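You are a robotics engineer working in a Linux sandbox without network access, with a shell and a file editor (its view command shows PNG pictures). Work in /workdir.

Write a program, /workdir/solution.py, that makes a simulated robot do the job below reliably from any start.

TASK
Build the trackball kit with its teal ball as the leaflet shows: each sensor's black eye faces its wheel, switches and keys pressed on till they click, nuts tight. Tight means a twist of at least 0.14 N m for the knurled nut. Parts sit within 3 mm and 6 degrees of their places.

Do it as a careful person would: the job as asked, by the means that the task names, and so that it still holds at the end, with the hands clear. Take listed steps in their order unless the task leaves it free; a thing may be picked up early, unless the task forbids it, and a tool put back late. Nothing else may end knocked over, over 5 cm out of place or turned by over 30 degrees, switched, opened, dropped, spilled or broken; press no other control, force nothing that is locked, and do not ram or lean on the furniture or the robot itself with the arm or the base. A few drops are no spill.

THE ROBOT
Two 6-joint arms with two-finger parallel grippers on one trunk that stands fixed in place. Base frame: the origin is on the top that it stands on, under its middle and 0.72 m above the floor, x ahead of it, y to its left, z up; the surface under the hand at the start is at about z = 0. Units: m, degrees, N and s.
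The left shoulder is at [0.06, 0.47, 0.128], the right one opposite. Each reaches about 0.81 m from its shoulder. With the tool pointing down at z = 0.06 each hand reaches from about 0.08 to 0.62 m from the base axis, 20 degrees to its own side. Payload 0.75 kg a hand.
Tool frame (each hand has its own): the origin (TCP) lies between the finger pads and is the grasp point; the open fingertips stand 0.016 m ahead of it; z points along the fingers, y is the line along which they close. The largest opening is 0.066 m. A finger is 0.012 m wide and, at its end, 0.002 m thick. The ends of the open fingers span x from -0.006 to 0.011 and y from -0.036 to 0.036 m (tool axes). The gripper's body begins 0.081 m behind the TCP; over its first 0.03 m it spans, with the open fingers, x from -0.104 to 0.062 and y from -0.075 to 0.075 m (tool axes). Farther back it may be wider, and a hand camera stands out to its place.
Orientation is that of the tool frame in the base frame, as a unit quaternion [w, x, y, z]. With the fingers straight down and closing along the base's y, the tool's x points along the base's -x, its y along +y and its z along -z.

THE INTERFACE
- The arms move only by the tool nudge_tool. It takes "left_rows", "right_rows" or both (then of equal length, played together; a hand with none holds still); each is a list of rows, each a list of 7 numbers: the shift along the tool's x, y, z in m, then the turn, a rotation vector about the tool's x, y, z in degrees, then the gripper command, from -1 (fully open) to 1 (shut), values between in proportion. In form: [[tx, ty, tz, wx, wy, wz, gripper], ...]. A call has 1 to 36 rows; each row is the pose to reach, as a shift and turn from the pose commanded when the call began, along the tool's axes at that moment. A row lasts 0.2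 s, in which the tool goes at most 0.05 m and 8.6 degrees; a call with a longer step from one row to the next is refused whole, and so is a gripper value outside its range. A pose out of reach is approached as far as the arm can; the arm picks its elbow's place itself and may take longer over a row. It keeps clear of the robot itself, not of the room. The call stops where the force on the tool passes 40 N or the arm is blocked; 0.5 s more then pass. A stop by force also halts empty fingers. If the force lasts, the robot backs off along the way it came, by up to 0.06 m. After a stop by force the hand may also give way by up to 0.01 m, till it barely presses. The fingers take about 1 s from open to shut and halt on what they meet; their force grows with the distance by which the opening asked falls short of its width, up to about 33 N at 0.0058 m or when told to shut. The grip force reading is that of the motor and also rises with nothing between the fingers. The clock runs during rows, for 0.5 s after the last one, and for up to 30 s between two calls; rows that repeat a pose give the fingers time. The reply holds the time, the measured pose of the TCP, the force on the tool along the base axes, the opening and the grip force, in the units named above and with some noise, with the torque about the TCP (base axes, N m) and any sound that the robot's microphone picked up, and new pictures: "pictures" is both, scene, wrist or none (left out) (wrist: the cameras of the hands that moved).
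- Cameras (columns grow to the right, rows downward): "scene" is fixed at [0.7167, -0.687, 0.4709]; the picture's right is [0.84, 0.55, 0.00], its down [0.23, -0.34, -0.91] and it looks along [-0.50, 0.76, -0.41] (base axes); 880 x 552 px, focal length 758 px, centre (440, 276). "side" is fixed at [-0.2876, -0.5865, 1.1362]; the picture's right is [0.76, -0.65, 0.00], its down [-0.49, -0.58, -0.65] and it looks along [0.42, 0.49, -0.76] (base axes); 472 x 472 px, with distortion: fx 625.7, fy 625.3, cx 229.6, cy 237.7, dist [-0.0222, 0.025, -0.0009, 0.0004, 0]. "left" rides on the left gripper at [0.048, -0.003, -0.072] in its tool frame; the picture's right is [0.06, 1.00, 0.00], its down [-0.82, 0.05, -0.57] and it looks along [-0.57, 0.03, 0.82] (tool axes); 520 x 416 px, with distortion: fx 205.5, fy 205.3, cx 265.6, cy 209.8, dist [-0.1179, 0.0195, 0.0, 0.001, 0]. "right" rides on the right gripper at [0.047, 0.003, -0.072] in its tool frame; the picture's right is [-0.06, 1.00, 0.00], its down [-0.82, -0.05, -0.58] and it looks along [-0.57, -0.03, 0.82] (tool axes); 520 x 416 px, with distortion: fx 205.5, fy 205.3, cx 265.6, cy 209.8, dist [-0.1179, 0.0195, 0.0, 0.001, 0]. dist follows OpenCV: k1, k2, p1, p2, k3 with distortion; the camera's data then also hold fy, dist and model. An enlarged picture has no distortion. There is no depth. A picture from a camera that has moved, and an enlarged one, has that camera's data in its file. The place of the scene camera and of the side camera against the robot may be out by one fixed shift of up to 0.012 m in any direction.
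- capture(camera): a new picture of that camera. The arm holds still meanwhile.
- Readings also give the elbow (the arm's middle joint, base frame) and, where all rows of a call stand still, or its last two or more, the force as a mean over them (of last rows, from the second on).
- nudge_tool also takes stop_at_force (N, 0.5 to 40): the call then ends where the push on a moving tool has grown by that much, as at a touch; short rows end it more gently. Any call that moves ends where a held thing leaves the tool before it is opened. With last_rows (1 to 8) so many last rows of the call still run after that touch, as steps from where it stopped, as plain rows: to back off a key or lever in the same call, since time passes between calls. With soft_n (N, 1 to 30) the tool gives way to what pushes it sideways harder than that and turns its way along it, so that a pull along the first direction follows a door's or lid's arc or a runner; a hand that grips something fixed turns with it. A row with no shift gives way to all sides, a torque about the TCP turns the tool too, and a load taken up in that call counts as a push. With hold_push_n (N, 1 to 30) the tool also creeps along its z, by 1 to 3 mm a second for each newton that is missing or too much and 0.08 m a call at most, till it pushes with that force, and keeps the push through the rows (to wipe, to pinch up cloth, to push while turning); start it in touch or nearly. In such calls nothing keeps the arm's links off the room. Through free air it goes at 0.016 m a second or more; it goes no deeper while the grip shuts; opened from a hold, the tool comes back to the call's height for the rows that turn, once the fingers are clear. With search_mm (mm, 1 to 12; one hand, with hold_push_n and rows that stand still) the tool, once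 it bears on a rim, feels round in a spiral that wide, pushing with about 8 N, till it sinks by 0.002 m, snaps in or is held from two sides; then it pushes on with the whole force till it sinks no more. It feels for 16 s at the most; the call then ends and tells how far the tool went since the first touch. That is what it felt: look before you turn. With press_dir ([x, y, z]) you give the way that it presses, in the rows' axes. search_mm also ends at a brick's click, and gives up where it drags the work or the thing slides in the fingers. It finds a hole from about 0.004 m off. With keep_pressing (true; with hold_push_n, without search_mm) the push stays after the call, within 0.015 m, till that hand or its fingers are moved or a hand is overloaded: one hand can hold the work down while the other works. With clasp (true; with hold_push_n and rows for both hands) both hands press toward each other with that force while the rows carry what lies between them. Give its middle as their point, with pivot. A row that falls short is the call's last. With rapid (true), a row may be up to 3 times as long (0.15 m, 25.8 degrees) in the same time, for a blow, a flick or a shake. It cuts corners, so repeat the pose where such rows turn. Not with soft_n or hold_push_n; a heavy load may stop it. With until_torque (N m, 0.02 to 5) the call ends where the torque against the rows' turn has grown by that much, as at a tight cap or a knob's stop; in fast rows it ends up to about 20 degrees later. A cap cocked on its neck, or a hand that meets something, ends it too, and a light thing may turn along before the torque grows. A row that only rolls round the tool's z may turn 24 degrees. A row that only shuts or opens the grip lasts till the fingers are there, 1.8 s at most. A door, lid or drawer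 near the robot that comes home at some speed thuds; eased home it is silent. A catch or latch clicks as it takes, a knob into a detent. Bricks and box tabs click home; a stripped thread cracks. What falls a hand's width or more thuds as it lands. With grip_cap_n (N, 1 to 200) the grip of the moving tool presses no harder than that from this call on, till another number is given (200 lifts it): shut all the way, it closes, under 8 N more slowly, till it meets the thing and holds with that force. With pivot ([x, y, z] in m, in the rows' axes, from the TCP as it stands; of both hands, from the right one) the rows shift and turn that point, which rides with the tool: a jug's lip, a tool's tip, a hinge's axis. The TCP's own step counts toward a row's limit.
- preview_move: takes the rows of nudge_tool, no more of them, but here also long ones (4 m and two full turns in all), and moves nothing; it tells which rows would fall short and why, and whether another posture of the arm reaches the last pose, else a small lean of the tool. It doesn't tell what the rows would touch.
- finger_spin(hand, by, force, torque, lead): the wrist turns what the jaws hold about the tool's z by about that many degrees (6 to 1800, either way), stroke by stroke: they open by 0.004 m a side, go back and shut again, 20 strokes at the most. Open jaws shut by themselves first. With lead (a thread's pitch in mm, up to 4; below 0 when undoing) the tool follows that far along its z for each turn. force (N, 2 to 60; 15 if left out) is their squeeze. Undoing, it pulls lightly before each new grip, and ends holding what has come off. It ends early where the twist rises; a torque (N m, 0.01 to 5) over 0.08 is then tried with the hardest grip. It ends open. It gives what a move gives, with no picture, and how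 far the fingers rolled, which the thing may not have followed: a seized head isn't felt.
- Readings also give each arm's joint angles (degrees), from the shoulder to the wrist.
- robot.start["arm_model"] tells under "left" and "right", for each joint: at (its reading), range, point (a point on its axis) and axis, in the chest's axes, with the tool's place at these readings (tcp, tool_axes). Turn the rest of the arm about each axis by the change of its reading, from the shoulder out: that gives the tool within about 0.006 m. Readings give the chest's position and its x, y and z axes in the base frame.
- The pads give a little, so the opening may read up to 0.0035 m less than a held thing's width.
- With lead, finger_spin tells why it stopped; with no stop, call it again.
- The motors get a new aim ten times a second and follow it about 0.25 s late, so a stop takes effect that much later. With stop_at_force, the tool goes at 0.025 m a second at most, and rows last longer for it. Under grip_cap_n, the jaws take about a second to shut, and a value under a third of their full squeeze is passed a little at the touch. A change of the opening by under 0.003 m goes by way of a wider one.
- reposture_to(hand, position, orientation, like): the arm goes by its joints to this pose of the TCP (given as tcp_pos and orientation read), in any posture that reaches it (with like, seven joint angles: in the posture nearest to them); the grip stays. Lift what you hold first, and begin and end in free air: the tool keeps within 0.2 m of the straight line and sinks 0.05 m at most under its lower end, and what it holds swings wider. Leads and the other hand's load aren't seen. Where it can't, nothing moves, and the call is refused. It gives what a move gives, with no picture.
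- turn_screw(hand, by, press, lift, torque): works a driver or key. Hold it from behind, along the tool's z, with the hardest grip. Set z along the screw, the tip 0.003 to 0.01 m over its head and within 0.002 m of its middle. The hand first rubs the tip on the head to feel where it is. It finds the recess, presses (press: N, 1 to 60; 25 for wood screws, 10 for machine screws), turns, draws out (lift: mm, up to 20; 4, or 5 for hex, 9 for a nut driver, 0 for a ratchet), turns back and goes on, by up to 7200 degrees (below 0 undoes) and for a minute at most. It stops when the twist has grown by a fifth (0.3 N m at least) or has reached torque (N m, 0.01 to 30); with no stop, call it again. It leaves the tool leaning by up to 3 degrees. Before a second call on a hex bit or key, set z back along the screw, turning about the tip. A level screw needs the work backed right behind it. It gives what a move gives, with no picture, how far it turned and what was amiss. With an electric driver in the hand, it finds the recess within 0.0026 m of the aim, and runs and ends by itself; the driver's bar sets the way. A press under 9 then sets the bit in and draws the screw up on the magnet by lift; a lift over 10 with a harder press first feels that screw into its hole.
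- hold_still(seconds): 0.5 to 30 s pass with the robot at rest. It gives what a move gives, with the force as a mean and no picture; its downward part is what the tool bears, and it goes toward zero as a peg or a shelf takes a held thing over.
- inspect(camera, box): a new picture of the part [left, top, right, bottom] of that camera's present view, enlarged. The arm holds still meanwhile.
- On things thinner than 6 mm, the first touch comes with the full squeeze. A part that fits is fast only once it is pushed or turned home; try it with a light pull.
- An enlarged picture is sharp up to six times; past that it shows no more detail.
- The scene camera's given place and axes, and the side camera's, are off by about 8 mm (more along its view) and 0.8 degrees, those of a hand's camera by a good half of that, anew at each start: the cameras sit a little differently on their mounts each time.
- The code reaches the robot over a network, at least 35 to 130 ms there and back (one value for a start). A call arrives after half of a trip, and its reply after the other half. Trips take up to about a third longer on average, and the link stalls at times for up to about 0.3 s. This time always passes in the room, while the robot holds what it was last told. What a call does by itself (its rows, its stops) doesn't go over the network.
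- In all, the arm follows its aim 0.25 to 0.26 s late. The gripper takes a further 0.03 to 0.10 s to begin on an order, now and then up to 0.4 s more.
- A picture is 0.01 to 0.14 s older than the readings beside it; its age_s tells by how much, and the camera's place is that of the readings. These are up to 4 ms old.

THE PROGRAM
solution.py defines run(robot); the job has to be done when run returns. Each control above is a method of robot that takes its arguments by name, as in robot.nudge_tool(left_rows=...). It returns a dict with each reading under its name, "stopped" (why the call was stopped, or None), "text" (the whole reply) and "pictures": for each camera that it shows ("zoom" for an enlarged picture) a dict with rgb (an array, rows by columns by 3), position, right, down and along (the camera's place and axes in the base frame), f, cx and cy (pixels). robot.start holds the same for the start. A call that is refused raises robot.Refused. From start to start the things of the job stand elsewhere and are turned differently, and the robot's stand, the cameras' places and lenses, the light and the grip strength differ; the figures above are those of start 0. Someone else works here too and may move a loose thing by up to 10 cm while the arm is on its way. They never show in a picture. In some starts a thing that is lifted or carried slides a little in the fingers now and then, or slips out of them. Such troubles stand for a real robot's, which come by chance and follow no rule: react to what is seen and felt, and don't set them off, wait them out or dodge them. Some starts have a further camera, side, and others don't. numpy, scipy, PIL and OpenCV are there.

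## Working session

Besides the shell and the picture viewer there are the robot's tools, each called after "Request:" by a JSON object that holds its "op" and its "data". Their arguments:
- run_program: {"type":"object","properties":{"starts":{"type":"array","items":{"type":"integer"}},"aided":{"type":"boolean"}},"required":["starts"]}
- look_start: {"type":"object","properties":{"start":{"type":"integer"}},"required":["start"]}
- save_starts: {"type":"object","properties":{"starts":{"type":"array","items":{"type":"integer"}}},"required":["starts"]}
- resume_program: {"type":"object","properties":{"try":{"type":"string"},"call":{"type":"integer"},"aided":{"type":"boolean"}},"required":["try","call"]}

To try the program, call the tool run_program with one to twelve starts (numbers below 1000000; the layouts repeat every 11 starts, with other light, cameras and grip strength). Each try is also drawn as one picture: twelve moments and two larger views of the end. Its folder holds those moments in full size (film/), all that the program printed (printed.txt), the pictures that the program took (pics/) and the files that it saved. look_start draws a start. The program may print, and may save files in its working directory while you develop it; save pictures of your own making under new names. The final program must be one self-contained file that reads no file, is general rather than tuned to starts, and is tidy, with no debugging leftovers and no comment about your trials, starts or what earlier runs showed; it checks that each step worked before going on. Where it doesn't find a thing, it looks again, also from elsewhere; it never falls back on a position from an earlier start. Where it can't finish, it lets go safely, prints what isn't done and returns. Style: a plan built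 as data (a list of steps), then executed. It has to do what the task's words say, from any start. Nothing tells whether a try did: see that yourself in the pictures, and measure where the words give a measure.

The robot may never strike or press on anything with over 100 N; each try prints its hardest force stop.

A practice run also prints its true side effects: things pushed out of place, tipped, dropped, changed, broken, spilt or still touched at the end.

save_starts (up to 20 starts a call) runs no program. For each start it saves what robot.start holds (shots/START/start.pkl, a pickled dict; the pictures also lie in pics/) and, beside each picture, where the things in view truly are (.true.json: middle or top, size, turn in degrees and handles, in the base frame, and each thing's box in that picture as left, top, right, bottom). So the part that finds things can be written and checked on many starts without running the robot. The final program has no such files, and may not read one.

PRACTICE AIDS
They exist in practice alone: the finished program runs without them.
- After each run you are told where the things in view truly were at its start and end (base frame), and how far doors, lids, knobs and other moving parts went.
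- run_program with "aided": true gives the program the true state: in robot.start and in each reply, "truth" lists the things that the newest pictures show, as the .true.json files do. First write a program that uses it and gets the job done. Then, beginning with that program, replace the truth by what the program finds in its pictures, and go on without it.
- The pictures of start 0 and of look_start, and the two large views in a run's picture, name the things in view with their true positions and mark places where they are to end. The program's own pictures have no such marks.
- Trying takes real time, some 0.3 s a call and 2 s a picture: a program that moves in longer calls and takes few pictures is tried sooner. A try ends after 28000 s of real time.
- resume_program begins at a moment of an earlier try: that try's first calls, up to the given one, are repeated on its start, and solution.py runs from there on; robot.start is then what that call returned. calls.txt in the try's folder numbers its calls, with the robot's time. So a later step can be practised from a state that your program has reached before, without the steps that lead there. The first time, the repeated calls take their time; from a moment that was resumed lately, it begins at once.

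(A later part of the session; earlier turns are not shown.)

```bash
cd /workdir; wc -l src/*; cat src/a* src/b* src/c* src/d* | head -520
```

```text
  207 src/a_geometry.py
   99 src/b_kit.py
  218 src/c_vision.py
  244 src/d_arm.py
   62 src/e_calibration.py
  105 src/f_parts.py
  201 src/g_finding.py
  197 src/h_scout.py
  150 src/i_routes.py
  402 src/j_builder.py
 1885 total
import copy
import functools
import itertools
from dataclasses import dataclass, field

import cv2
import numpy as np
from scipy.spatial import ConvexHull
from scipy.spatial.transform import Rotation


# ---------------------------------------------------------------- rigid motions

def rotation(vector):
    return cv2.Rodrigues(np.asarray(vector, float))[0]


def rotvec(matrix):
    return Rotation.from_matrix(matrix[:3, :3]).as_rotvec()


def frame(turn=None, origin=(0, 0, 0)):
    pose = np.eye(4)
    if turn is not None:
        pose[:3, :3] = turn[:3, :3]
    pose[:3, 3] = origin
    return pose


def shift(x=0.0, y=0.0, z=0.0):
    return frame(origin=(x, y, z))


def spin(x=0.0, y=0.0, z=0.0):
    """A turn given as a rotation vector in degrees."""
    return frame(rotation(np.radians([x, y, z])))


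def inverse(pose):
    return frame(pose[:3, :3].T, -pose[:3, :3].T @ pose[:3, 3])


def carry(pose, points):
    return np.asarray(points, float) @ pose[:3, :3].T + pose[:3, 3]


def displaced(pose, twist):
    """The pose shifted by twist[:3] and turned about its own origin by twist[3:]."""
    return frame(rotation(twist[3:]) @ pose[:3, :3], pose[:3, 3] + twist[:3])


def twist_between(start, end):
    return np.r_[end[:3, 3] - start[:3, 3], rotvec(end[:3, :3] @ start[:3, :3].T)]


def unit(vectors):
    vectors = np.asarray(vectors, float)
    return vectors / np.maximum(np.linalg.norm(vectors, axis=-1, keepdims=True), 1e-12)


def length(vector):
    return float(np.linalg.norm(vector))


def heading(pose):
    return float(np.degrees(np.arctan2(pose[1, 0], pose[0, 0])))


def levelled(pose):
    return shift(*pose[:2, 3]) @ spin(z=heading(pose))


def spread(x, y, z, about_x, about_y, about_z):
    """Standard deviations of a pose, from millimetres and degrees."""
    return np.r_[x, y, z, np.radians([about_x, about_y, about_z])]


# ---------------------------------------------------------------- solid shapes

class Shape:
    """Convex solids, which hide and collide, and edges, which show in pictures.

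    An edge is a row of its two ends and the normals of its two faces, a flag
    for rounded surfaces (these show only as an outline) and a weight.
    """

    def __init__(self, edges=(), solids=()):
        self.edges = np.array(edges, float).reshape(-1, 14)
        self.solids = list(solids)

    def __add__(self, other):
        return Shape(np.vstack([self.edges, other.edges]), self.solids + other.solids)

    def at(self, pose):
        turn, edges = pose[:3, :3], self.edges
        moved = np.hstack([carry(pose, edges[:, 0:3]), carry(pose, edges[:, 3:6]),
                           edges[:, 6:9] @ turn.T, edges[:, 9:12] @ turn.T, edges[:, 12:]])
        solids = []
        for corners, normals, limits, paint in self.solids:
            turned = normals @ turn.T
            solids.append((carry(pose, corners), turned, limits + turned @ pose[:3, 3], paint))
        return Shape(moved, solids)

    def only_solids(self):
        return Shape((), self.solids)

    def only_edges(self):
        return Shape(self.edges)

    def corners(self):
        return np.vstack([solid[0] for solid in self.solids])

    def first_hit(self, eye, rays):
        """For unit rays from the eye: the distance to the nearest solid, and its index."""
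        nearest, which = np.full(len(rays), np.inf), np.full(len(rays), -1)
        for index, (corners, normals, limits, _) in enumerate(self.solids):
            middle = corners.mean(0)
            towards = middle - eye
            radius2 = ((corners - middle) ** 2).sum(1).max()
            near = np.flatnonzero(towards @ towards - (rays @ towards) ** 2 < radius2)
            if not len(near):
                continue
            slope = rays[near] @ normals.T
            slope[np.abs(slope) < 1e-9] = 1e-9
            reach = (limits - 0.03 - normals @ eye) / slope
            enter = np.where(slope < 0, reach, 0).max(1)
            leave = np.where(slope > 0, reach, np.inf).min(1)
            hit = (enter < leave) & (enter < nearest[near])
            nearest[near[hit]], which[near[hit]] = enter[hit], index
        return nearest, which


def join(shapes):
    return sum(shapes, Shape())


def rectangle(width, depth, radius=0.0):
    signs = ((1, 1), (-1, 1), (-1, -1), (1, -1))
    arc = np.linspace(0, np.pi / 2, 5) if radius else [0.0]
    return np.array([[sx * (width / 2 - radius) + radius * np.cos(a + k * np.pi / 2),
                      sy * (depth / 2 - radius) + radius * np.sin(a + k * np.pi / 2)]
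                     for k, (sx, sy) in enumerate(signs) for a in arc])


def span(left, right, near, far):
    return np.array([[right, far], [left, far], [left, near], [right, near]])


def teeth(tip, root, count):
    angles = np.arange(2 * count) * np.pi / count
    return np.c_[np.cos(angles), np.sin(angles)] * np.tile([tip, root], count)[:, None]


def circle(radius, sides=24):
    angles = np.arange(sides) * 2 * np.pi / sides
    return radius * (1 + (np.pi / sides) ** 2 / 3) * np.c_[np.cos(angles), np.sin(angles)]


def prism(outline, bottom, top, paint, upper=None, weights=(0.4, 1.0, 1.0)):
    """A convex outline drawn up along z; weights are for foot, side and top edges."""
    count = len(outline)
    low = np.c_[outline, np.full(count, bottom)]
    high = np.c_[outline if upper is None else upper, np.full(count, top)]
    after = (np.arange(count) + 1) % count
    sides = unit(np.cross(low[after] - low, high - low))
    up, edges = np.array([0.0, 0.0, 1.0]), []
    for i, j in enumerate(after):
        rounded = count > 8
        edges += [[*low[i], *low[j], *sides[i], *-up, 0, weights[0]],
                  [*low[j], *high[j], *sides[i], *sides[j], rounded, weights[1]],
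                  [*high[i], *high[j], *sides[i], *up, 0, weights[2]]]
    limits = np.r_[(sides * low).sum(1), top, -bottom]
    solid = (np.vstack([low, high]), np.vstack([sides, up, -up]), limits, paint)
    return Shape([edge for edge in edges if edge[13] > 0], [solid])


def box(width, depth, bottom, top, paint, **options):
    return prism(rectangle(width, depth), bottom, top, paint, **options)


def rod(radius, bottom, top, paint, **options):
    return prism(circle(radius), bottom, top, paint, **options)


def rim(outline, height, weight=1.0, facing=1):
    """An edge drawn on a level face, such as that of an opening."""
    points = np.c_[outline, np.full(len(outline), height)]
    return Shape([[*a, *b, 0, 0, facing, 0, 0, facing, 0, weight]
                  for a, b in zip(points, np.roll(points, -1, 0))])


def hoop(inner, outer, bottom, top, paint, sides=16):
    """The solids of a ring, without edges."""
    a, b = circle(inner, sides), circle(outer, sides)
    return join(prism(np.array([a[i - 1], b[i - 1], b[i], a[i]]), bottom, top, paint).only_solids()
                for i in range(sides))


def globe(radius, paint, count=600):
    heights, angles = np.linspace(-1, 1, count), np.arange(count) * np.pi * (3 - 5 ** 0.5)
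    points = radius * np.c_[np.sqrt(1 - heights ** 2)[:, None] * np.c_[np.cos(angles), np.sin(angles)], heights]
    hull = ConvexHull(points)
    normals, limits = hull.equations[:, :3], -hull.equations[:, 3]
    edges = [[*points[np.delete(corners, k)].ravel(), *normals[face], *normals[other], 1, 1]
             for face, corners in enumerate(hull.simplices)
             for k, other in enumerate(hull.neighbors[face]) if face < other]
    return Shape(edges, [(points, normals, limits, paint)])


# ---------------------------------------------------------------- the kit and the robot's body
# The kit's frame lies on the table midway between the posts; its y points away from the wrist rest.

BASE_TOP, AXLE, BOARD_SEAT, PLATE_SEAT = 15.5, 35.5, 20.5, 47.5
KEY_ROW, KEY_SPACING, POST_SPACING, REST_ROW = -76.0, 28.0, 57.0, -121.1
ALONG_X = spin(y=90)
ROLLER_LINES = (shift(y=24.5), spin(z=-90) @ shift(y=-24.5))
IDLER_LINE = spin(z=45) @ shift(y=-24.5)
ALL_EDGES = (1.0, 1.0, 1.0)


def pair(shape, x, y=0.0):
    return shape.at(shift(-x, y)) + shape.at(shift(x, y))


def forks(*places):
    """Forks along x, for an axle through the origin."""
    root, tip = span(-1.45, 1.45, 2.3, 6), span(-1.45, 1.45, 4.15, 6)
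    prong = (prism(root, -2, 1.2, "blue", weights=(0, 0.7, 0))
             + prism(root, 1.2, 4.5, "blue", upper=tip, weights=(0, 1, 1)))
    fork = box(2.9, 12, -20, -2, "blue", weights=(0.3, 1, 0)) + prong + prong.at(spin(z=180))
    return join(fork.at(shift(x)) for x in places)


def switch_shape(paint):
    return box(14, 14, 0, 13.3, paint) + box(4.9, 4.9, 13.3, 20.8, paint, weights=(0.3, 0.5, 0.5))


def cap_shape(paint):
    return prism(rectangle(26, 26, 2.6), 0, 14.3, paint, upper=rectangle(25.5, 25.5, 2.6))


ROLLER_FORKS, IDLER_FORKS = forks(-9.8, 9.8, 23.5), forks(-9.8, 9.8)
SLOT = box(9.8, 24.8, 0, 13.3, "blue")
POST = (rod(6.9, BASE_TOP, PLATE_SEAT, "steel", weights=(0.2, 0.5, 1))
        + rod(2.45, PLATE_SEAT, 71, "steel", weights=(0, 1, 0)))
PEG = rod(4.9, BASE_TOP, BOARD_SEAT, "blue") + rod(2, BOARD_SEAT, 27.5, "blue", weights=(0, 0.5, 0))
BASE = (prism(rectangle(149.5, 196, 13) + [0, -46.5], 1.5, BASE_TOP, "slate", weights=(0.2, 0.2, 0.5))
        + join((ROLLER_FORKS.at(shift(z=AXLE)) + SLOT.at(shift(42, 0, BASE_TOP))).at(line)
               for line in ROLLER_LINES)
        + IDLER_FORKS.at(IDLER_LINE @ shift(z=AXLE))
        + pair(box(16, 24, BASE_TOP, BOARD_SEAT, "blue"), KEY_SPACING, KEY_ROW)
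        + pair(PEG, 50, KEY_ROW) + pair(POST, POST_SPACING)
        + pair(rod(2.75, BASE_TOP, 24.5, "steel", weights=(0, 0.5, 0)), 40, REST_ROW))

SENSOR = (box(3, 18, 0, 29, "green", weights=(0.7, 1, 1))
          + prism(span(-7.45, -1.5, -4.95, 4.95), 14.8, 24.7, "black", weights=ALL_EDGES)
          + prism(span(1.5, 7.45, -4.95, 4.95), 14.8, 24.7, "white", weights=ALL_EDGES))
ROLLER = (rod(6, -7.5, 7.5, "black", weights=ALL_EDGES) + rod(2, -13.5, 28, "steel", weights=(1, 1, 0))
          + rod(11, 28, 32, "white", weights=ALL_EDGES)).at(ALONG_X)
IDLER = (rod(6, -7.5, 7.5, "red", weights=ALL_EDGES)
         + rod(2, -13.5, 13.5, "steel", weights=ALL_EDGES)).at(ALONG_X)
BOARD = (prism(rectangle(112, 34, 2), 0, 1.6, "green", weights=(0.2, 0.2, 1))
         + pair(box(20.5, 20.5, 1.6, 7, "black") + rim(rectangle(17.3, 17.3), 7, 0.3), KEY_SPACING)
         + pair(rim(circle(2.45), 1.6), 50)
         + prism(span(-5.95, 5.95, 2, 16), 1.6, 14.6, "steel")
         + prism(span(-5, 5, -12, -3), 1.6, 3.1, "black"))
PLATE = (prism(rectangle(142, 94, 8), 0, 10, "walnut").only_edges()
         + join(prism(outline, 0, 10, "walnut").only_solids().at(spin(z=turn)) for turn in (0, 180)
                for outline in (rectangle(43, 94, 8) + [49.5, 0], span(-36, 36, 28, 47),
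                                np.array([[28, 28], [12, 28], [28, 12]]),
                                np.array([[-28, 28], [-28, 12], [-12, 28]])))
         + hoop(26.7, 29.6, 0, 15, "brass") + rod(29.9, 10, 15, "brass").only_edges()
         + rim(circle(26.7, 48), 15) + pair(rim(circle(3), 10), POST_SPACING))
RING = (hoop(30.8, 36.9, 0, 8.6, "orange", sides=24)
        + join(rim(circle(30.8, 48), height, weight) + rim(teeth(38, 37, 24), height, weight)
               for height, weight in ((0, 0.3), (8.6, 1))))
NUT = (rod(10.3, 3, 15, "steel", weights=(0.3, 0.3, 0)) + rod(7, 0, 3, "steel").only_solids()
       + rim(circle(2.9), 15, 2.5) + rim(teeth(10.6, 9.63, 16), 15)
       + rim(circle(2.9), 0, 2.5, -1) + rim(teeth(10.6, 9.63, 16), 3, 1, -1) + rim(circle(7), 0, 0.5, -1))
REST = (prism(rectangle(120, 37.6, 7.6), 0, 15, "walnut", weights=(0.4, 1, 0.4))
        + prism(rectangle(118.8, 36.55, 7.5), 15, 22.1, "tan", weights=(0, 1, 1)))
BALL = globe(26, "teal")
RACK_AXLE = 32.0
RACK = (prism(span(-30, 109, -59.7, 59.7), 0, 12, "wood")
        + join(shape.at(shift(0, y, RACK_AXLE))
               for shape, y in ((ROLLER_FORKS, -40), (ROLLER_FORKS, 0), (IDLER_FORKS, 40)))
        + join(SLOT.at(shift(84, y, 12)) for y in (-28, 28)))

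FINGERTIP = 16.0  # how far the fingers reach ahead of the TCP
PAD = 3.0  # the middle of their tips, along the tool's x
TIPS = np.array([PAD, 0, FINGERTIP])


def finger_shape(width):
    """Both fingers at an opening, in the tool's frame; only their ends have edges."""
    def section(sign, back, front, inner, outer):
        return span(back, front, *sorted([sign * (width / 2 + inner), sign * (width / 2 + outer)]))

    shape = Shape()
    for sign in (1, -1):
        tip, waist = section(sign, -1.5, 8.5, -0.07, 1.43), section(sign, -12.34, 14.35, 2.96, 15.06)
        shape += prism(waist, -14, FINGERTIP, "finger", upper=tip, weights=(0, 1, 2))
        shape += (prism(section(sign, -24, 21, 5.5, 29), -44, -14, "finger", upper=waist)
                  + prism(section(sign, -27, 31, 6, 31), -64, -44, "finger")
                  + prism(section(sign, -17, 22, 8, 31), -81, -64, "finger")).only_solids()
    return shape


# ---------------------------------------------------------------- fitting shapes to pictures

EDGE_CONTRAST = 0.06  # the step in tone at which an edge counts as half clear


class Photo:
    """Pixels; what is worked out from them is kept for the latest few photos only."""

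    def __init__(self, rgb):
        self.rgb = rgb


@functools.lru_cache(maxsize=3)
def tones(photo):
    """Lightness and two colour differences, on a logarithmic scale."""
    logs = np.log(cv2.GaussianBlur(photo.rgb.astype(np.float32), (0, 0), 0.8) + 25)
    return cv2.transform(logs, np.float32([[0.33, 0.34, 0.33], [1.0, -1.0, 0.0], [0.5, 0.5, -1.0]]))


class View:
    """An undistorted picture from a hand, with the arm's state when it was taken.

    The camera and the fingers are given in the frame that shapes are fitted in.
    """

    def __init__(self, picture, arm):
        self.arm, self.angles, self.width = arm, arm.angles, arm.width
        self.photo = Photo(picture["rgb"])
        self.focal = picture["f"]
        self.centre = np.array([picture["cx"], picture["cy"]]) - 0.5
        self.size = np.array(self.photo.rgb.shape[1::-1])
        self.camera, self.fingers = arm.mount, Shape()

    def placed(self, camera, fingers=Shape()):
        other = copy.copy(self)
        other.camera, other.fingers = camera, fingers
        return other

    @property
    def eye(self):
        return self.camera[:3, 3]

    def project(self, points):
        local = carry(inverse(self.camera), points)
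        return local[..., :2] / np.maximum(local[..., 2:], 1.0) * self.focal + self.centre

    def rays(self, pixels):
        flat = (np.asarray(pixels, float) - self.centre) / self.focal
        return unit(np.concatenate([flat, np.ones_like(flat[..., :1])], -1)) @ self.camera[:3, :3].T

    def on_level(self, pixels, height):
        rays = self.rays(pixels)
        return self.eye + rays * (height - self.eye[2]) / np.minimum(rays[..., 2:], -0.02)

    def shows(self, pixels, margin=3):
        return ((pixels > margin) & (pixels < self.size - 1 - margin)).all(-1)


def pick_pixels(image, pixels):
    grid = np.float32(pixels).reshape(len(pixels), -1, 2)
    values = cv2.remap(image, grid, None, cv2.INTER_LINEAR, borderMode=cv2.BORDER_REPLICATE)
    return values.reshape(pixels.shape[:-1] + image.shape[2:])


def edge_samples(view, shape, blockers, most=900):
    """Points on the edges in sight: place, pixel, normal in the picture and weight."""
    edges = shape.edges
    towards = unit(view.eye - (edges[:, 0:3] + edges[:, 3:6]) / 2)
    front1, front2 = (towards * edges[:, 6:9]).sum(1), (towards * edges[:, 9:12]).sum(1)
    outline = (front1 > 0) != (front2 > 0)
    crease = (np.minimum(front1, front2) > 0.06) & (edges[:, 12] == 0)
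    edges = edges[outline | crease]
    spans = np.linalg.norm(view.project(edges[:, 0:3]) - view.project(edges[:, 3:6]), axis=1)
    ends = np.cumsum(np.minimum(spans, 1500))
    if not len(ends):
        return np.zeros((0, 3)), np.zeros((0, 2)), np.zeros((0, 2)), np.zeros(0)
    marks = np.arange(0.7, ends[-1], np.clip(ends[-1] / most, 1.5, 4.0))
    index = np.searchsorted(ends, marks)
    part = ((ends[index] - marks) / np.minimum(spans, 1500)[index])[:, None]
    edges = edges[index]
    points = edges[:, 0:3] * part + edges[:, 3:6] * (1 - part)
    keep = np.flatnonzero(view.shows(view.project(points)))
    distance = np.linalg.norm(points[keep] - view.eye, axis=1)
    nearest, _ = (shape + blockers + view.fingers).first_hit(view.eye, unit(points[keep] - view.eye))
    keep = keep[nearest > distance - 0.5]
    keep = keep[::len(keep) // (2 * most) + 1]
    points, edges = points[keep], edges[keep]
    pixels = view.project(points)
    along = unit(view.project(points + 0.1 * unit(edges[:, 3:6] - edges[:, 0:3])) - pixels)
    return points, pixels, along[:, ::-1] * [1, -1], edges[:, 13]


def edge_profiles(view, pixels, normals, reach):
    """Along each normal: where the picture has a sharp edge lying the right way, and how clear."""
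    steps = np.arange(-reach - 2, reach + 3)
    line = pixels[:, None] + normals[:, None] * steps[None, :, None]
    aside = normals[:, None, ::-1] * [1, -1]
    left, right = (pick_pixels(tones(view.photo), line + sign * aside) for sign in (1, -1))
    middle = (left + right) / 2
    across = np.linalg.norm(middle[:, 2:] - middle[:, :-2], axis=2)
    along = np.linalg.norm(left - right, axis=2)[:, 2:-2]
    before, here, after = across[:, :-2], across[:, 1:-1], across[:, 2:]
    peak = (here > before) & (here >= after)
    clear = here ** 2 / (here ** 2 + EDGE_CONTRAST ** 2 + (2.5 * along) ** 2)
    between = 0.5 * (after - before) / np.maximum(2 * here - before - after, 1e-6)
    return steps[2:-2] + np.where(peak, between, 0), np.where(peak, clear, 0), here


def match_edges(places, clear, contrast, expected, sigma):
    """The likely offset of each sample's edge near the expected one, and the trust in it."""
    near = clear * np.exp(-0.5 * ((places - expected[:, None]) / sigma) ** 2)
    favour = near * np.sqrt(contrast) + 1e-12
    return (favour * places).sum(1) / favour.sum(1), near.max(1)


def pixel_rates(view, points, normals, origin):
    """How each sample moves along its normal with a twist of the shape about origin."""
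    local = carry(inverse(view.camera), points)
    depth = local[:, 2:]
    rate = np.c_[normals, -(normals * local[:, :2]).sum(1, keepdims=True) / depth]
    rate = view.focal / depth * rate @ view.camera[:3, :3].T
    return np.c_[rate, np.cross(points - origin, rate)]


def weaker_half(pixels, weights, trust):
    """The mean trust over the worse half of the directions round the middle of the samples."""
    offsets = pixels - (pixels.min(0) + pixels.max(0)) / 2
    across, down = np.linalg.solve(np.linalg.cholesky(np.cov(offsets.T) + np.eye(2)), offsets.T)
    sector = np.int32(np.floor(np.arctan2(down, across) * 4 / np.pi)) % 8
    means = (np.bincount(sector, weights * trust, 8) + 0.3) / (np.bincount(sector, weights, 8) + 1)
    return float(np.sort(means)[:4].mean())


@dataclass
class Fit:
    pose: np.ndarray
    quality: float = 0.0  # the share of the edges that the pictures bear out
    all_round: float = 0.0  # the same for the shape's worse sides
    samples: int = 0
    information: np.ndarray = field(default_factory=lambda: np.zeros((6, 6)))


def refine(sights, pose, deviation, prior=None, blurs=(6, 3, 1.6, 1.1)):
    """Draw a shape's edges onto those in the pictures, keeping near the prior pose.

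    Each sight is a view, the shape to fit in it and the solids that may hide it.
    """
    prior = pose if prior is None else prior
    stiffness = np.diag(deviation ** -2.0)
    fit = Fit(pose)
    for sigma in blurs:
        rows = []
        for view, shape, blockers in sights:
            points, pixels, normals, weights = edge_samples(view, shape.at(pose), blockers)
            if len(points) > 8:
                rows.append((pixel_rates(view, points, normals, pose[:3, 3]), pixels, weights,
                             *edge_profiles(view, pixels, normals, int(3 * sigma + 3))))
        if not rows:
            return Fit(pose)
        rates, pixels, weights, places, clear, contrast = (np.concatenate(part) for part in zip(*rows))
        worth = weights * min(1.0, 60 / len(weights)) / max(0.8, sigma / 2) ** 2
        offset, step = twist_between(prior, pose), np.zeros(6)
        for _ in range(8):
            found, trust = match_edges(places, clear, contrast, rates @ step, sigma)
            weighted = rates.T * (worth * trust)
            information = weighted @ rates
            step = np.linalg.solve(information + stiffness, weighted @ found - stiffness @ offset)
        pose = displaced(pose, step)
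        _, trust = match_edges(places, clear, contrast, rates @ step, max(sigma, 1.6))
        fit = Fit(pose, trust @ weights / weights.sum(), weaker_half(pixels, weights, trust), len(weights), information)
    return fit


@functools.lru_cache(maxsize=2)
def edge_maps(photo, cell):
    """Coarse maps of edge clearness, one for each of eight directions."""
    gx = cv2.Sobel(tones(photo), cv2.CV_32F, 1, 0, scale=0.25)
    gy = cv2.Sobel(tones(photo), cv2.CV_32F, 0, 1, scale=0.25)
    xx, xy, yy = (gx * gx).sum(2), (gx * gy).sum(2), (gy * gy).sum(2)
    window, maps = np.ones((cell | 1, cell | 1), np.uint8), []
    for angle in np.arange(8) * np.pi / 8:
        c, s = np.float32(np.cos(angle)), np.float32(np.sin(angle))
        across = c * c * xx + 2 * c * s * xy + s * s * yy
        clear = across / (across + 4 * (xx + yy - across) + (1.5 * EDGE_CONTRAST) ** 2)
        maps.append(cv2.GaussianBlur(cv2.dilate(clear, window)[::cell, ::cell], (0, 0), 0.7))
    return np.array(maps) - 0.5 * np.mean(maps, axis=0)


def slide(view, shape, pose, reach, blockers=Shape(), cell=4, level=True):
    """Shift the shape across the picture, by up to reach pixels, to where its edges match best."""
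    points, pixels, normals, weights = edge_samples(view, shape.at(pose), blockers, most=200)
    if len(points) < 10:
        return -1.0, pose
    span = int(reach / cell) + 1
    maps = np.pad(edge_maps(view.photo, cell), ((0, 0), (span, span + 1), (span, span + 1)))
    direction = np.round(np.arctan2(normals[:, 1], normals[:, 0]) * 8 / np.pi).astype(int) % 8
    score = np.zeros((2 * span + 1, 2 * span + 1), np.float32)
    for (u, v), k, weight in zip(np.round(pixels / cell).astype(int), direction, weights):
        score += np.float32(weight) * maps[k, v:v + 2 * span + 1, u:u + 2 * span + 1]
    row, column = np.unravel_index(score.argmax(), score.shape)
    middle = points.mean(0)
    target = view.project(middle) + cell * np.array([column - span, row - span])
    if level:
        moved = view.on_level(target, middle[2])
    else:
        moved = view.eye + view.rays(target) * length(middle - view.eye)
    return float(score.max() / weights.sum()), shift(*(moved - middle)) @ pose


def track(view, shape, pose, deviation, blockers=Shape(), level=True):
    """Fit a shape that is expected within a few deviations of the pose."""
    reach = min(2.5 * deviation[0] * view.focal / length(pose[:3, 3] - view.eye), 160)
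```

```bash
cd /workdir; tail -8 src/c*; cat src/d* src/e* src/f*
```

```text
def track(view, shape, pose, deviation, blockers=Shape(), level=True):
    """Fit a shape that is expected within a few deviations of the pose."""
    reach = min(2.5 * deviation[0] * view.focal / length(pose[:3, 3] - view.eye), 160)
    turned = [displaced(pose, np.r_[0, 0, 0, 0, 0, turn * deviation[5]]) for turn in (-1.5, 0, 1.5)]
    guesses = [pose] + [slide(view, shape, guess, reach, blockers, level=level)[1] for guess in turned]
    return max((refine([(view, shape, blockers)], guess, deviation, prior=pose) for guess in guesses),
               key=lambda fit: fit.quality)


# ---------------------------------------------------------------- the arms

DOWN = spin(y=180)
JOINTS = [0, 1, 3, 4, 5, 6]
BIG_JOINTS = np.array([1, 1, 1, 0, 0, 0])
FULL_OPENING = 66.0
FRICTION = np.radians([0.28, 0.5, 0.38, 0.15, 0.1, 0.35])  # lag of each joint behind its aim
SAG = np.radians([0, 0.21, 0.17, 0.1, 0.1, 0]) / 100  # under the arm's weight, for a millimetre of lever
TOUCH = 11.0  # N; more than the joints' friction shows as in free air
STIFFNESS = 1000 * np.array([43.0, 265, 227, 10, 37, 10])  # N mm for a radian


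class Setback(Exception):
    """Something went wrong that another attempt may mend."""


def camera_pose(picture):
    axes = np.array([picture["right"], picture["down"], picture["along"]]).T
    return frame(Rotation.from_matrix(axes).as_matrix(), 1000 * np.asarray(picture["position"]))


class Linkage:
    """Kinematics of one arm: waist, shoulder, elbow and a wrist of roll, pitch and roll."""

    def __init__(self, start, side):
        model = start["arm_model"][side]
        points = 1000 * np.array(model["point"])[JOINTS]
        mirror = -model["axis"][0][2]
        self.signs = np.array([mirror, 1, 1, mirror, 1, mirror])
        self.limits = np.radians(model["range"])[JOINTS]
        self.shoulder = points[1] + np.round(1000 * np.array(start["chest position"]))
        self.upper, self.fore = length(points[2] - points[1]), length(points[4] - points[2])
        self.hand = length(1000 * np.array(model["tcp"]) - points[4])
        outward, _, upward = carry(spin(z=mirror * model["at"][0]), points[2] - points[1])
        self.crook = np.arctan2(outward, upward) - np.radians(model["at"][1])

    def pose(self, angles):
        waist, shoulder, elbow, twist, pitch, roll = np.degrees(angles)
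        lean = angles[1] + self.crook
        return (shift(*self.shoulder) @ spin(z=-waist)
                @ shift(self.upper * np.sin(lean), 0, self.upper * np.cos(lean))
                @ spin(y=shoulder + elbow) @ shift(z=self.fore)
                @ spin(z=-twist) @ spin(y=pitch) @ spin(z=-roll) @ shift(z=self.hand))

    def rates(self, angles):
        """The tool's twist for a turn of each joint."""
        here = self.pose(angles)
        return np.array([twist_between(here, self.pose(angles + 1e-4 * one)) for one in np.eye(6)]).T / 1e-4

    def sag(self, angles):
        return SAG * self.rates(angles)[2]

    def solve(self, poses):
        """Joint angles, elbow up, for one tool pose or a stack of them."""
        x, y, z = np.moveaxis(poses[..., :3, 3] - self.hand * poses[..., :3, 2] - self.shoulder, -1, 0)
        bearing, radius = np.arctan2(y, x), np.hypot(x, y)
        bend = np.arccos(np.clip((radius ** 2 + z ** 2 - self.upper ** 2 - self.fore ** 2)
                                 / (2 * self.upper * self.fore), -1, 1))
        lean = np.arctan2(radius, z) - np.arctan2(self.fore * np.sin(bend), self.upper + self.fore * np.cos(bend))
        forearm = Rotation.from_euler("ZY", np.stack([bearing, lean + bend], -1)).as_matrix()
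        wrist = np.swapaxes(forearm, -1, -2) @ poses[..., :3, :3]
        return np.stack([-bearing, lean - self.crook, bend + self.crook,
                         -np.arctan2(wrist[..., 1, 2], wrist[..., 0, 2]),
                         np.arccos(np.clip(wrist[..., 2, 2], -1, 1)),
                         -np.arctan2(wrist[..., 2, 1], -wrist[..., 2, 0])], -1)

    def leeway(self, angles):
        """Degrees left before a joint's limit, the straight wrist or, counting half, the stretched elbow."""
        low = np.maximum(self.limits[:, 0], np.radians([-180, -180, 22, -180, 8, -180]))
        high = np.minimum(self.limits[:, 1], np.radians([180, 180, 160, 180, 180, 180]))
        return np.degrees(np.minimum((angles - low) * [1, 1, 0.5, 1, 1, 1], high - angles).min(-1))

    def between(self, start, end, parts):
        """Tool poses on the way: straight, but bowed round the shoulder, and turned by the joints."""
        first, last = self.solve(start), self.solve(end)
        nearest = min(300.0, *(length((pose[:3, 3] - self.shoulder)[:2]) for pose in (start, end)))
        poses = []
        for part in parts:
            place = (1 - part) * start[:3, 3] + part * end[:3, 3] - self.shoulder
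            place[:2] *= max(1.0, nearest / length(place[:2]))
            jointwise = self.pose((1 - part) * first + part * last)
            straight = frame(jointwise, place + self.shoulder)
            poses.append(straight if self.leeway(self.solve(straight)) > -2 else jointwise)
        return np.array(poses)


class Arm:
    """One arm, moved by true poses: the offsets, sag and friction of its joints are allowed for."""

    def __init__(self, robot, side, sounds):
        self.robot, self.side, self.sign = robot, side, 1 if side == "left" else -1
        self.sounds = sounds  # a list that both arms add to
        self.links = Linkage(robot.start, side)
        self.offsets = np.zeros(6)  # true joint angles less the readings
        self.stand = np.zeros(3)  # the shoulder's true place less its given one
        self.friction = FRICTION.copy()
        self.grip = -1.0
        self.read(robot.start)
        self.lead = self.links.sag(self.angles)  # the motors' aims less the readings
        self.lens = robot.start["pictures"][side]
        self.mount = inverse(self.pose) @ camera_pose(self.lens)
        self.table_tone = None

    def read(self, reply):
        self.reply = reply
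        self.sounds.append(reply.get("heard") or "")
        w, x, y, z = reply[self.side + "_orientation"]
        self.angles = self.links.solve(frame(Rotation.from_quat([x, y, z, w]).as_matrix(),
                                             1000 * np.array(reply[self.side + "_tcp_pos"])))
        self.width = 1000 * reply[self.side + "_gripper_width"]
        return reply

    def pose_at(self, angles):
        return shift(*self.stand) @ self.links.pose(angles + self.offsets)

    @property
    def pose(self):
        return self.pose_at(self.angles)

    def angles_for(self, poses):
        return self.links.solve(shift(*-self.stand) @ poses) - self.offsets

    def leeway(self, poses):
        return self.links.leeway(self.angles_for(poses))

    def send(self, aims, **options):
        """Play joint aims as rows; what the joints fail to follow is kept as their lead."""
        start, steps = inverse(self.links.pose(self.angles + self.lead)), []
        for first, second in itertools.pairwise((self.angles + self.lead, *aims)):
            stride = twist_between(self.links.pose(first), self.links.pose(second))
            count = int(max(length(stride[:3]) / 44, np.degrees(length(stride[3:])) / 7.6)) + 1
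            steps += [start @ self.links.pose(aim) for aim in np.linspace(first, second, count + 1)[1:]]
        return self.play([np.r_[step[:3, 3] / 1000, np.degrees(rotvec(step))] for step in steps], aims[-1], **options)

    def play(self, rows, last_aim, **options):
        rows = [np.r_[row, self.grip].tolist() for row in rows]
        self.read(self.robot.nudge_tool(**{self.side + "_rows": rows}, **options))
        fell_short = self.reply["stopped"] or "out of reach" in self.reply["text"]
        self.lead = self.links.sag(self.angles) if fell_short else last_aim - self.angles
        return self.reply

    def roll(self, turn, pace=23.0, **options):
        """Turn the last joint alone, clockwise as seen from behind the hand."""
        rows = [(0, 0, 0, 0, 0, part) for part in np.linspace(0, turn, int(abs(turn) / pace) + 2)[1:]]
        return self.play(rows, self.angles + self.lead - np.radians([0, 0, 0, 0, 0, turn]), **options)

    def roll_freely(self, angle):
        """Bring the last joint to an angle with nothing in the fingers, which tells its lead."""
        turn = np.degrees(self.angles[5]) - angle
        if not self.roll(turn)["stopped"] and abs(turn) > 2:
            self.lead[5] = -0.7 * np.sign(turn) * FRICTION[5]

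    def inch(self):
        """Roll on by a few degrees; give the twist that the wrist then works against."""
        self.play([(0, 0, 0, 0, 0, 3)] * 4, self.angles + self.lead - np.radians([0, 0, 0, 0, 0, 3]))
        return -np.dot(self.reply[self.side + "_ft_torque"], self.pose[:3, 2])

    def drive(self, poses, rest=False, push=0.0, free=True):
        """Lead the tool through poses, a row apart, pressing down with push newtons.

        With rest the motors end unstrained, so that the arm does not creep on.
        In free air, what the joints miss corrects the estimate of their friction.
        """
        goals = self.angles_for(np.asarray(poses))
        sense = np.clip((goals - np.vstack([[self.angles] * 3, goals])[:-3]) / np.radians(0.07), -1, 1)
        aims = goals + self.friction * sense
        if push:
            aims -= push * self.links.rates(self.angles)[2] / STIFFNESS
        if rest:
            aims = np.vstack([aims, aims[-1], goals[-1]])
        aims += [self.links.sag(aim) for aim in aims]
        for part in np.array_split(aims, len(aims) // 31 + 1):
            if self.send(part)["stopped"]:
                raise Setback(self.reply["stopped"])
        if free:
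            miss = np.clip(goals[-1] - self.angles, -0.01, 0.01) * (np.abs(sense[-1]) == 1)
            self.friction = np.clip(self.friction + 0.2 * miss * sense[-1], 0.3 * FRICTION, FRICTION + 0.004)
            self.lead = self.lead - 0.35 * miss

    def move(self, *targets, pace=26.0):
        """Go through the target poses, easing in and out, and come to rest."""
        poses = []
        for start, end in itertools.pairwise((self.pose, *targets)):
            sample = self.links.between(start, end, np.linspace(0, 1, 9))
            steps = np.array([twist_between(a, b) for a, b in itertools.pairwise(sample)])
            travel, turning = (8 * np.linalg.norm(part, axis=1).max() for part in np.hsplit(steps, 2))
            rows = max(travel / pace, np.degrees(turning) / 5.2)
            parts = np.linspace(0, 1, int(rows) + 3 * (rows > 0.01))[1:]
            poses += list(self.links.between(start, end, parts - 0.07 * np.sin(2 * np.pi * parts)))
        if poses:
            self.drive(poses, rest=True)

    def steer(self, target, drop, point, **options):
        """Sink by drop, with the wrist alone keeping a point of the tool over its place in target."""
        here = self.pose
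        target = shift(z=here[2, 3] - drop - target[2, 3]) @ target
        pivot = carry(target, point)
        planned, present = (carry(pose, [0, 0, -self.links.hand]) for pose in (target, here))
        swing = frame(rotation(np.cross(unit(planned - pivot), unit(present - [0, 0, drop] - pivot))))
        self.drive([shift(*pivot) @ swing @ shift(*-pivot) @ target], **options)
        return here[2, 3] - self.pose[2, 3]

    def lower(self, target, point=TIPS):
        """Come straight down onto a pose in free air, in ever shorter steps."""
        for count in range(16):
            *aside, height = carry(self.pose, point) - carry(target, point)
            if height < 0.7 and (length(aside) < 0.6 + 0.1 * count or height < -1.2):
                break
            self.steer(target, np.clip(height, 0, np.clip(0.45 * height, 2.5, 10)), point)
            if self.reply[self.side + "_force"][2] > TOUCH:
                break

    def relax(self, keep=-0.3):
        """Take the strain off the motors, but for a share of the joints' friction."""
        sag = self.links.sag(self.angles)
        self.send([self.angles + sag + keep * np.clip(self.lead - sag, -self.friction, self.friction) * BIG_JOINTS])

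    def set_opening(self, width, **options):
        self.grip = 1 - 2 * np.clip(width / FULL_OPENING, 0, 1)
        self.send([self.angles + self.lead], **options)

    def framed(self, view):
        """The view with its camera and the fingers where the present calibration puts them."""
        tool = self.pose_at(view.angles)
        return view.placed(tool @ self.mount, finger_shape(view.width).only_solids().at(tool))

    def snap(self, box):
        reply = self.robot.inspect(camera=self.side, box=[int(edge) for edge in box])
        self.sounds.append(reply.get("heard") or "")
        return self.framed(View(reply["pictures"]["zoom"], self))

    def look(self, point, radius):
        """An enlarged picture of the space within radius of a point."""
        x, y, depth = carry(inverse(self.pose @ self.mount), point)
        flat = (np.array([x, y]) + radius * np.array([[-1.25, 0], [0, -1], [1.25, 0], [0, 1]])) / depth
        squared = np.minimum((flat ** 2).sum(1, keepdims=True), 3.0)
        k1, k2 = self.lens["dist"][:2]
        pixels = flat * (1 + k1 * squared + k2 * squared ** 2) * self.lens["f"] + [self.lens["cx"], self.lens["cy"]]
        whole = np.array(self.lens["rgb"].shape[1::-1])
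        half = whole / 2 * np.clip((np.ptp(pixels, axis=0) / whole).max(), 1 / 6, 1)
        middle = np.clip(pixels.mean(0), half, whole - half)
        return self.snap(np.r_[middle - half, middle + half])


# ---------------------------------------------------------------- calibration

MOUNT_SPREAD = spread(4, 4, 6, 0.3, 0.3, 0.3)
ARM_SPREAD = np.r_[np.radians([1, 1, 1, 3, 2, 5]), 4, 4, 3]  # joint offsets, then the stand's
SIGHTING_NOISE = spread(0.2, 0.2, 0.3, 0.08, 0.08, 0.08)
WELL_SEEN = 0.45  # the least quality of a fit to calibrate by


def fit_fingers(arm, views):
    """Where the fingers truly are in the frame that the camera's given place takes for the tool's."""
    sights = [(view.placed(arm.mount), finger_shape(view.width), Shape()) for view in views]
    view, shape, _ = sights[len(sights) // 2]
    guesses = [slide(view, shape, shift(*depth * arm.mount[:3, 2]), 90, level=False)[1]
               for depth in range(-12, 13, 4)]
    return max((refine(sights, guess, MOUNT_SPREAD, prior=np.eye(4), blurs=(10, 6, 3, 1.6, 1.1))
                for guess in guesses), key=lambda fit: fit.quality)


def whitener(information, noise):
    covariance = np.linalg.inv(information) + np.diag(noise ** 2)
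    return np.linalg.cholesky(np.linalg.inv(covariance)).T


def adjust_arms(arms, sightings, base):
    """Set the joint offsets and camera mounts that make all sightings of the base agree; give its pose."""
    seen = [(view, inverse(view.camera) @ fit.pose, whitener(fit.information + 1e-3 * np.eye(6), SIGHTING_NOISE))
            for view, fit in sightings]

    def unpack(values):
        for arm, own in zip(arms, values[3:].reshape(-1, 15)):
            arm.offsets, arm.stand = own[:6], own[6:9]
            arm.mount = inverse(displaced(np.eye(4), own[9:])) @ arm.finger_mount
        return displaced(base, np.r_[values[:2], 0, 0, 0, values[2]])

    def misfit(values):
        pose = unpack(values)
        errors = [np.r_[own[:9] / ARM_SPREAD, arm.finger_weight @ own[9:]]
                  for arm, own in zip(arms, values[3:].reshape(-1, 15))]
        for view, in_camera, weight in seen:
            camera = view.arm.pose_at(view.angles) @ view.arm.mount
            errors.append(weight @ twist_between(pose, camera @ in_camera))
        return np.concatenate(errors)

    values = np.concatenate([np.zeros(3)] + [np.r_[arm.offsets, arm.stand, np.zeros(6)] for arm in arms])
    for tolerance in (1000, 30, 5, 2.5, 2.5, 2.5):
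        errors = misfit(values)
        trust = (1 + (errors / tolerance) ** 2) ** -0.5
        rates = np.array([misfit(values + 1e-5 * one) - errors for one in np.eye(len(values))]) / 1e-5
        values = values - np.linalg.lstsq((rates * trust).T, errors * trust, rcond=None)[0]
    return unpack(values)


def set_mount(arm, views):
    """Correct the camera's place on the hand from views of the fingers."""
    fit = fit_fingers(arm, views)
    NOTE("mount", fit.quality)
    if fit.quality < WELL_SEEN:
        raise Setback(f"the {arm.side} camera does not see its fingers well")
    arm.mount = arm.finger_mount = inverse(fit.pose) @ arm.mount
    arm.finger_weight = whitener(fit.information + np.diag(MOUNT_SPREAD ** -2.0), SIGHTING_NOISE / 2)


# ---------------------------------------------------------------- the parts and the plan

UPRIGHT, UPSIDE_DOWN, ON_SIDE = np.eye(4), spin(x=180), spin(x=90)


def pinch(contact, width, beyond=3.0, pad=PAD, leans=range(0, 360, 15)):
    """Holds that close along the contact frame's y, from all round it, with the tips beyond its origin."""
    return [(contact @ spin(z=turn) @ spin(y=lean) @ DOWN @ shift(-pad, 0, beyond - FINGERTIP), width)
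            for turn in (0, 180) for lean in leans]


class Kind:
    """A sort of thing: its shape, the paint it is spotted by, its holds and its ways of lying.

    The first few of the rests are steady enough to set it down in.
    It looks the same after a turn of 360 / fold degrees about z; with axle, after any turn about x.
    With by_paint, nothing but its paints tells it from another kind or from itself turned round.
    """

    def __init__(self, name, shape, cue, holds=(), rests=(UPRIGHT,), steady=1, fold=1, axle=False, by_paint=False):
        self.name, self.shape, self.cue = name, shape, cue
        self.steady, self.fold, self.axle, self.by_paint = steady, fold, axle, by_paint
        self.grips = np.array([grip for grip, _ in holds])
        self.widths = np.array([width for _, width in holds])
        corners = shape.corners()
        self.hull = corners[ConvexHull(corners).vertices]
        self.middle = (corners.min(0) + corners.max(0)) / 2
        self.radius = np.linalg.norm(corners - self.middle, axis=1).max()
        self.rests = [shift(z=-carry(rest, corners)[:, 2].min()) @ rest for rest in rests]
        self.symmetries = np.array([spin(z=360 * k / fold) @ spin(x=roll) for k in range(fold)
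                                    for roll in range(0, 360, 15 if axle else 360)])


def switch_kind(paint):
    return Kind(paint + " switch", switch_shape(paint), paint, pinch(shift(z=10.5), 14, 2.5), fold=4,
                rests=(UPRIGHT, ON_SIDE, spin(x=121)), steady=2, by_paint=True)


def cap_kind(paint):
    return Kind(paint + " key", cap_shape(paint), paint, pinch(shift(z=8), 26), fold=4,
                rests=(UPRIGHT, ON_SIDE), steady=2, by_paint=True)


DRUM_HOLDS = pinch(shift(z=3.5), 12, 6.1, leans=range(-45, 46, 15))  # centred between the tops of the forks
BASES = Kind("base", BASE, "blue")
RACKS = Kind("rack", RACK, "blue")
SENSORS = Kind("sensor", SENSOR, "green",
               pinch(shift(z=20.5) @ spin(z=90), 15) + pinch(shift(z=21.5), 18) + pinch(shift(z=8), 18)
               + pinch(shift(z=14.5) @ spin(x=90), 29),
               rests=[spin(y=tilt) for tilt in (0, 90, -90, 68, -68, 144, -144, 180)]
               + [ON_SIDE @ spin(z=roll) for roll in (0, 34, -34, 146, -146, 180)], steady=3, by_paint=True)
ROLLERS = Kind("slotted roller", ROLLER, "busy", DRUM_HOLDS, rests=(spin(y=-12), spin(y=90)), axle=True)
IDLERS = Kind("idler", IDLER, "red", DRUM_HOLDS, fold=2, axle=True)
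BOARDS = Kind("switch board", BOARD, "green",
              pinch(shift(0, 9, 9.5), 14) + pinch(shift(0, 9, 9.5) @ spin(z=90), 12))
PLATES = Kind("top plate", PLATE, "yellow", pinch(shift(0, 36.7, 7), 20.6), fold=2)
NUTS = Kind("nut", NUT, "busy", pinch(shift(z=9), 22, pad=0), fold=16,
            rests=(UPRIGHT, ON_SIDE, UPSIDE_DOWN), steady=2)
RINGS = Kind("ring", RING, "orange", pinch(shift(0, 34.2, 6), 7.6, 2.0), fold=24)
BALLS = Kind("teal ball", BALL, "teal", pinch(UPRIGHT, 52, 2.5), fold=24, by_paint=True)
RESTS = Kind("wrist rest", REST, "cork", pinch(shift(z=12), 38, pad=-6), fold=2,
             rests=(UPRIGHT, ON_SIDE, UPSIDE_DOWN), steady=2)
RACKED = ((ROLLERS, shift(0, -40, RACK_AXLE)), (ROLLERS, shift(0, 0, RACK_AXLE)), (IDLERS, shift(0, 40, RACK_AXLE)))


@dataclass(eq=False)
class Step:
    """Bring a part to its seat in the kit's frame.

    It first meets the kit at entry above the seat, and is let go at drop above it.
    The hand leans by steepest degrees at most. Seated, it may look higher than it is by up to slack.
    """
    name: str
    kind: Kind
    seat: np.ndarray
    entry: float
    drop: float = 0.0
    slack: float = 5.0
    steepest: float = 35.0
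    finish: str = ""


SENSOR_SEAT, ROLLER_SEAT, SWITCH_SEAT, CAP_SEAT, PLATE_TOP, BALL_SEAT = 15.8, 34.7, 23.3, 37.3, 58.0, 55.7
THREAD = 4.3  # how far a nut is screwed down from where it first rests on its post
NUT_START = PLATE_TOP + THREAD
PLAN = [
    Step("first sensor", SENSORS, ROLLER_LINES[0] @ shift(42, 0, SENSOR_SEAT), entry=14, steepest=50),
    Step("second sensor", SENSORS, ROLLER_LINES[1] @ shift(42, 0, SENSOR_SEAT), entry=14, steepest=50),
    Step("first roller", ROLLERS, ROLLER_LINES[0] @ shift(z=ROLLER_SEAT), entry=11),
    Step("second roller", ROLLERS, ROLLER_LINES[1] @ shift(z=ROLLER_SEAT), entry=11),
    Step("idler", IDLERS, IDLER_LINE @ shift(z=ROLLER_SEAT), entry=11),
    Step("switch board", BOARDS, shift(0, KEY_ROW, BOARD_SEAT + 0.5), entry=9),
    Step("red switch", switch_kind("red"), shift(-KEY_SPACING, KEY_ROW, SWITCH_SEAT), entry=6, finish="click"),
    Step("yellow switch", switch_kind("yellow"), shift(KEY_SPACING, KEY_ROW, SWITCH_SEAT), entry=6, finish="click"),
    Step("red key", cap_kind("red"), shift(-KEY_SPACING, KEY_ROW, CAP_SEAT), entry=8, finish="click"),
    Step("yellow key", cap_kind("yellow"), shift(KEY_SPACING, KEY_ROW, CAP_SEAT), entry=8, finish="click"),
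    Step("top plate", PLATES, shift(z=PLATE_TOP - 10), entry=26),
    Step("first nut", NUTS, shift(-POST_SPACING, 0, NUT_START), entry=11, slack=6.5, steepest=5, finish="tighten"),
    Step("second nut", NUTS, shift(POST_SPACING, 0, NUT_START), entry=11, slack=6.5, steepest=5, finish="tighten"),
    Step("ring", RINGS, shift(z=PLATE_TOP), entry=6, drop=2.3, slack=3),
    Step("ball", BALLS, shift(z=BALL_SEAT), entry=22, drop=19.5, slack=9),
    Step("wrist rest", RESTS, shift(0, REST_ROW, BASE_TOP + 0.5), entry=11, slack=10),
]
```

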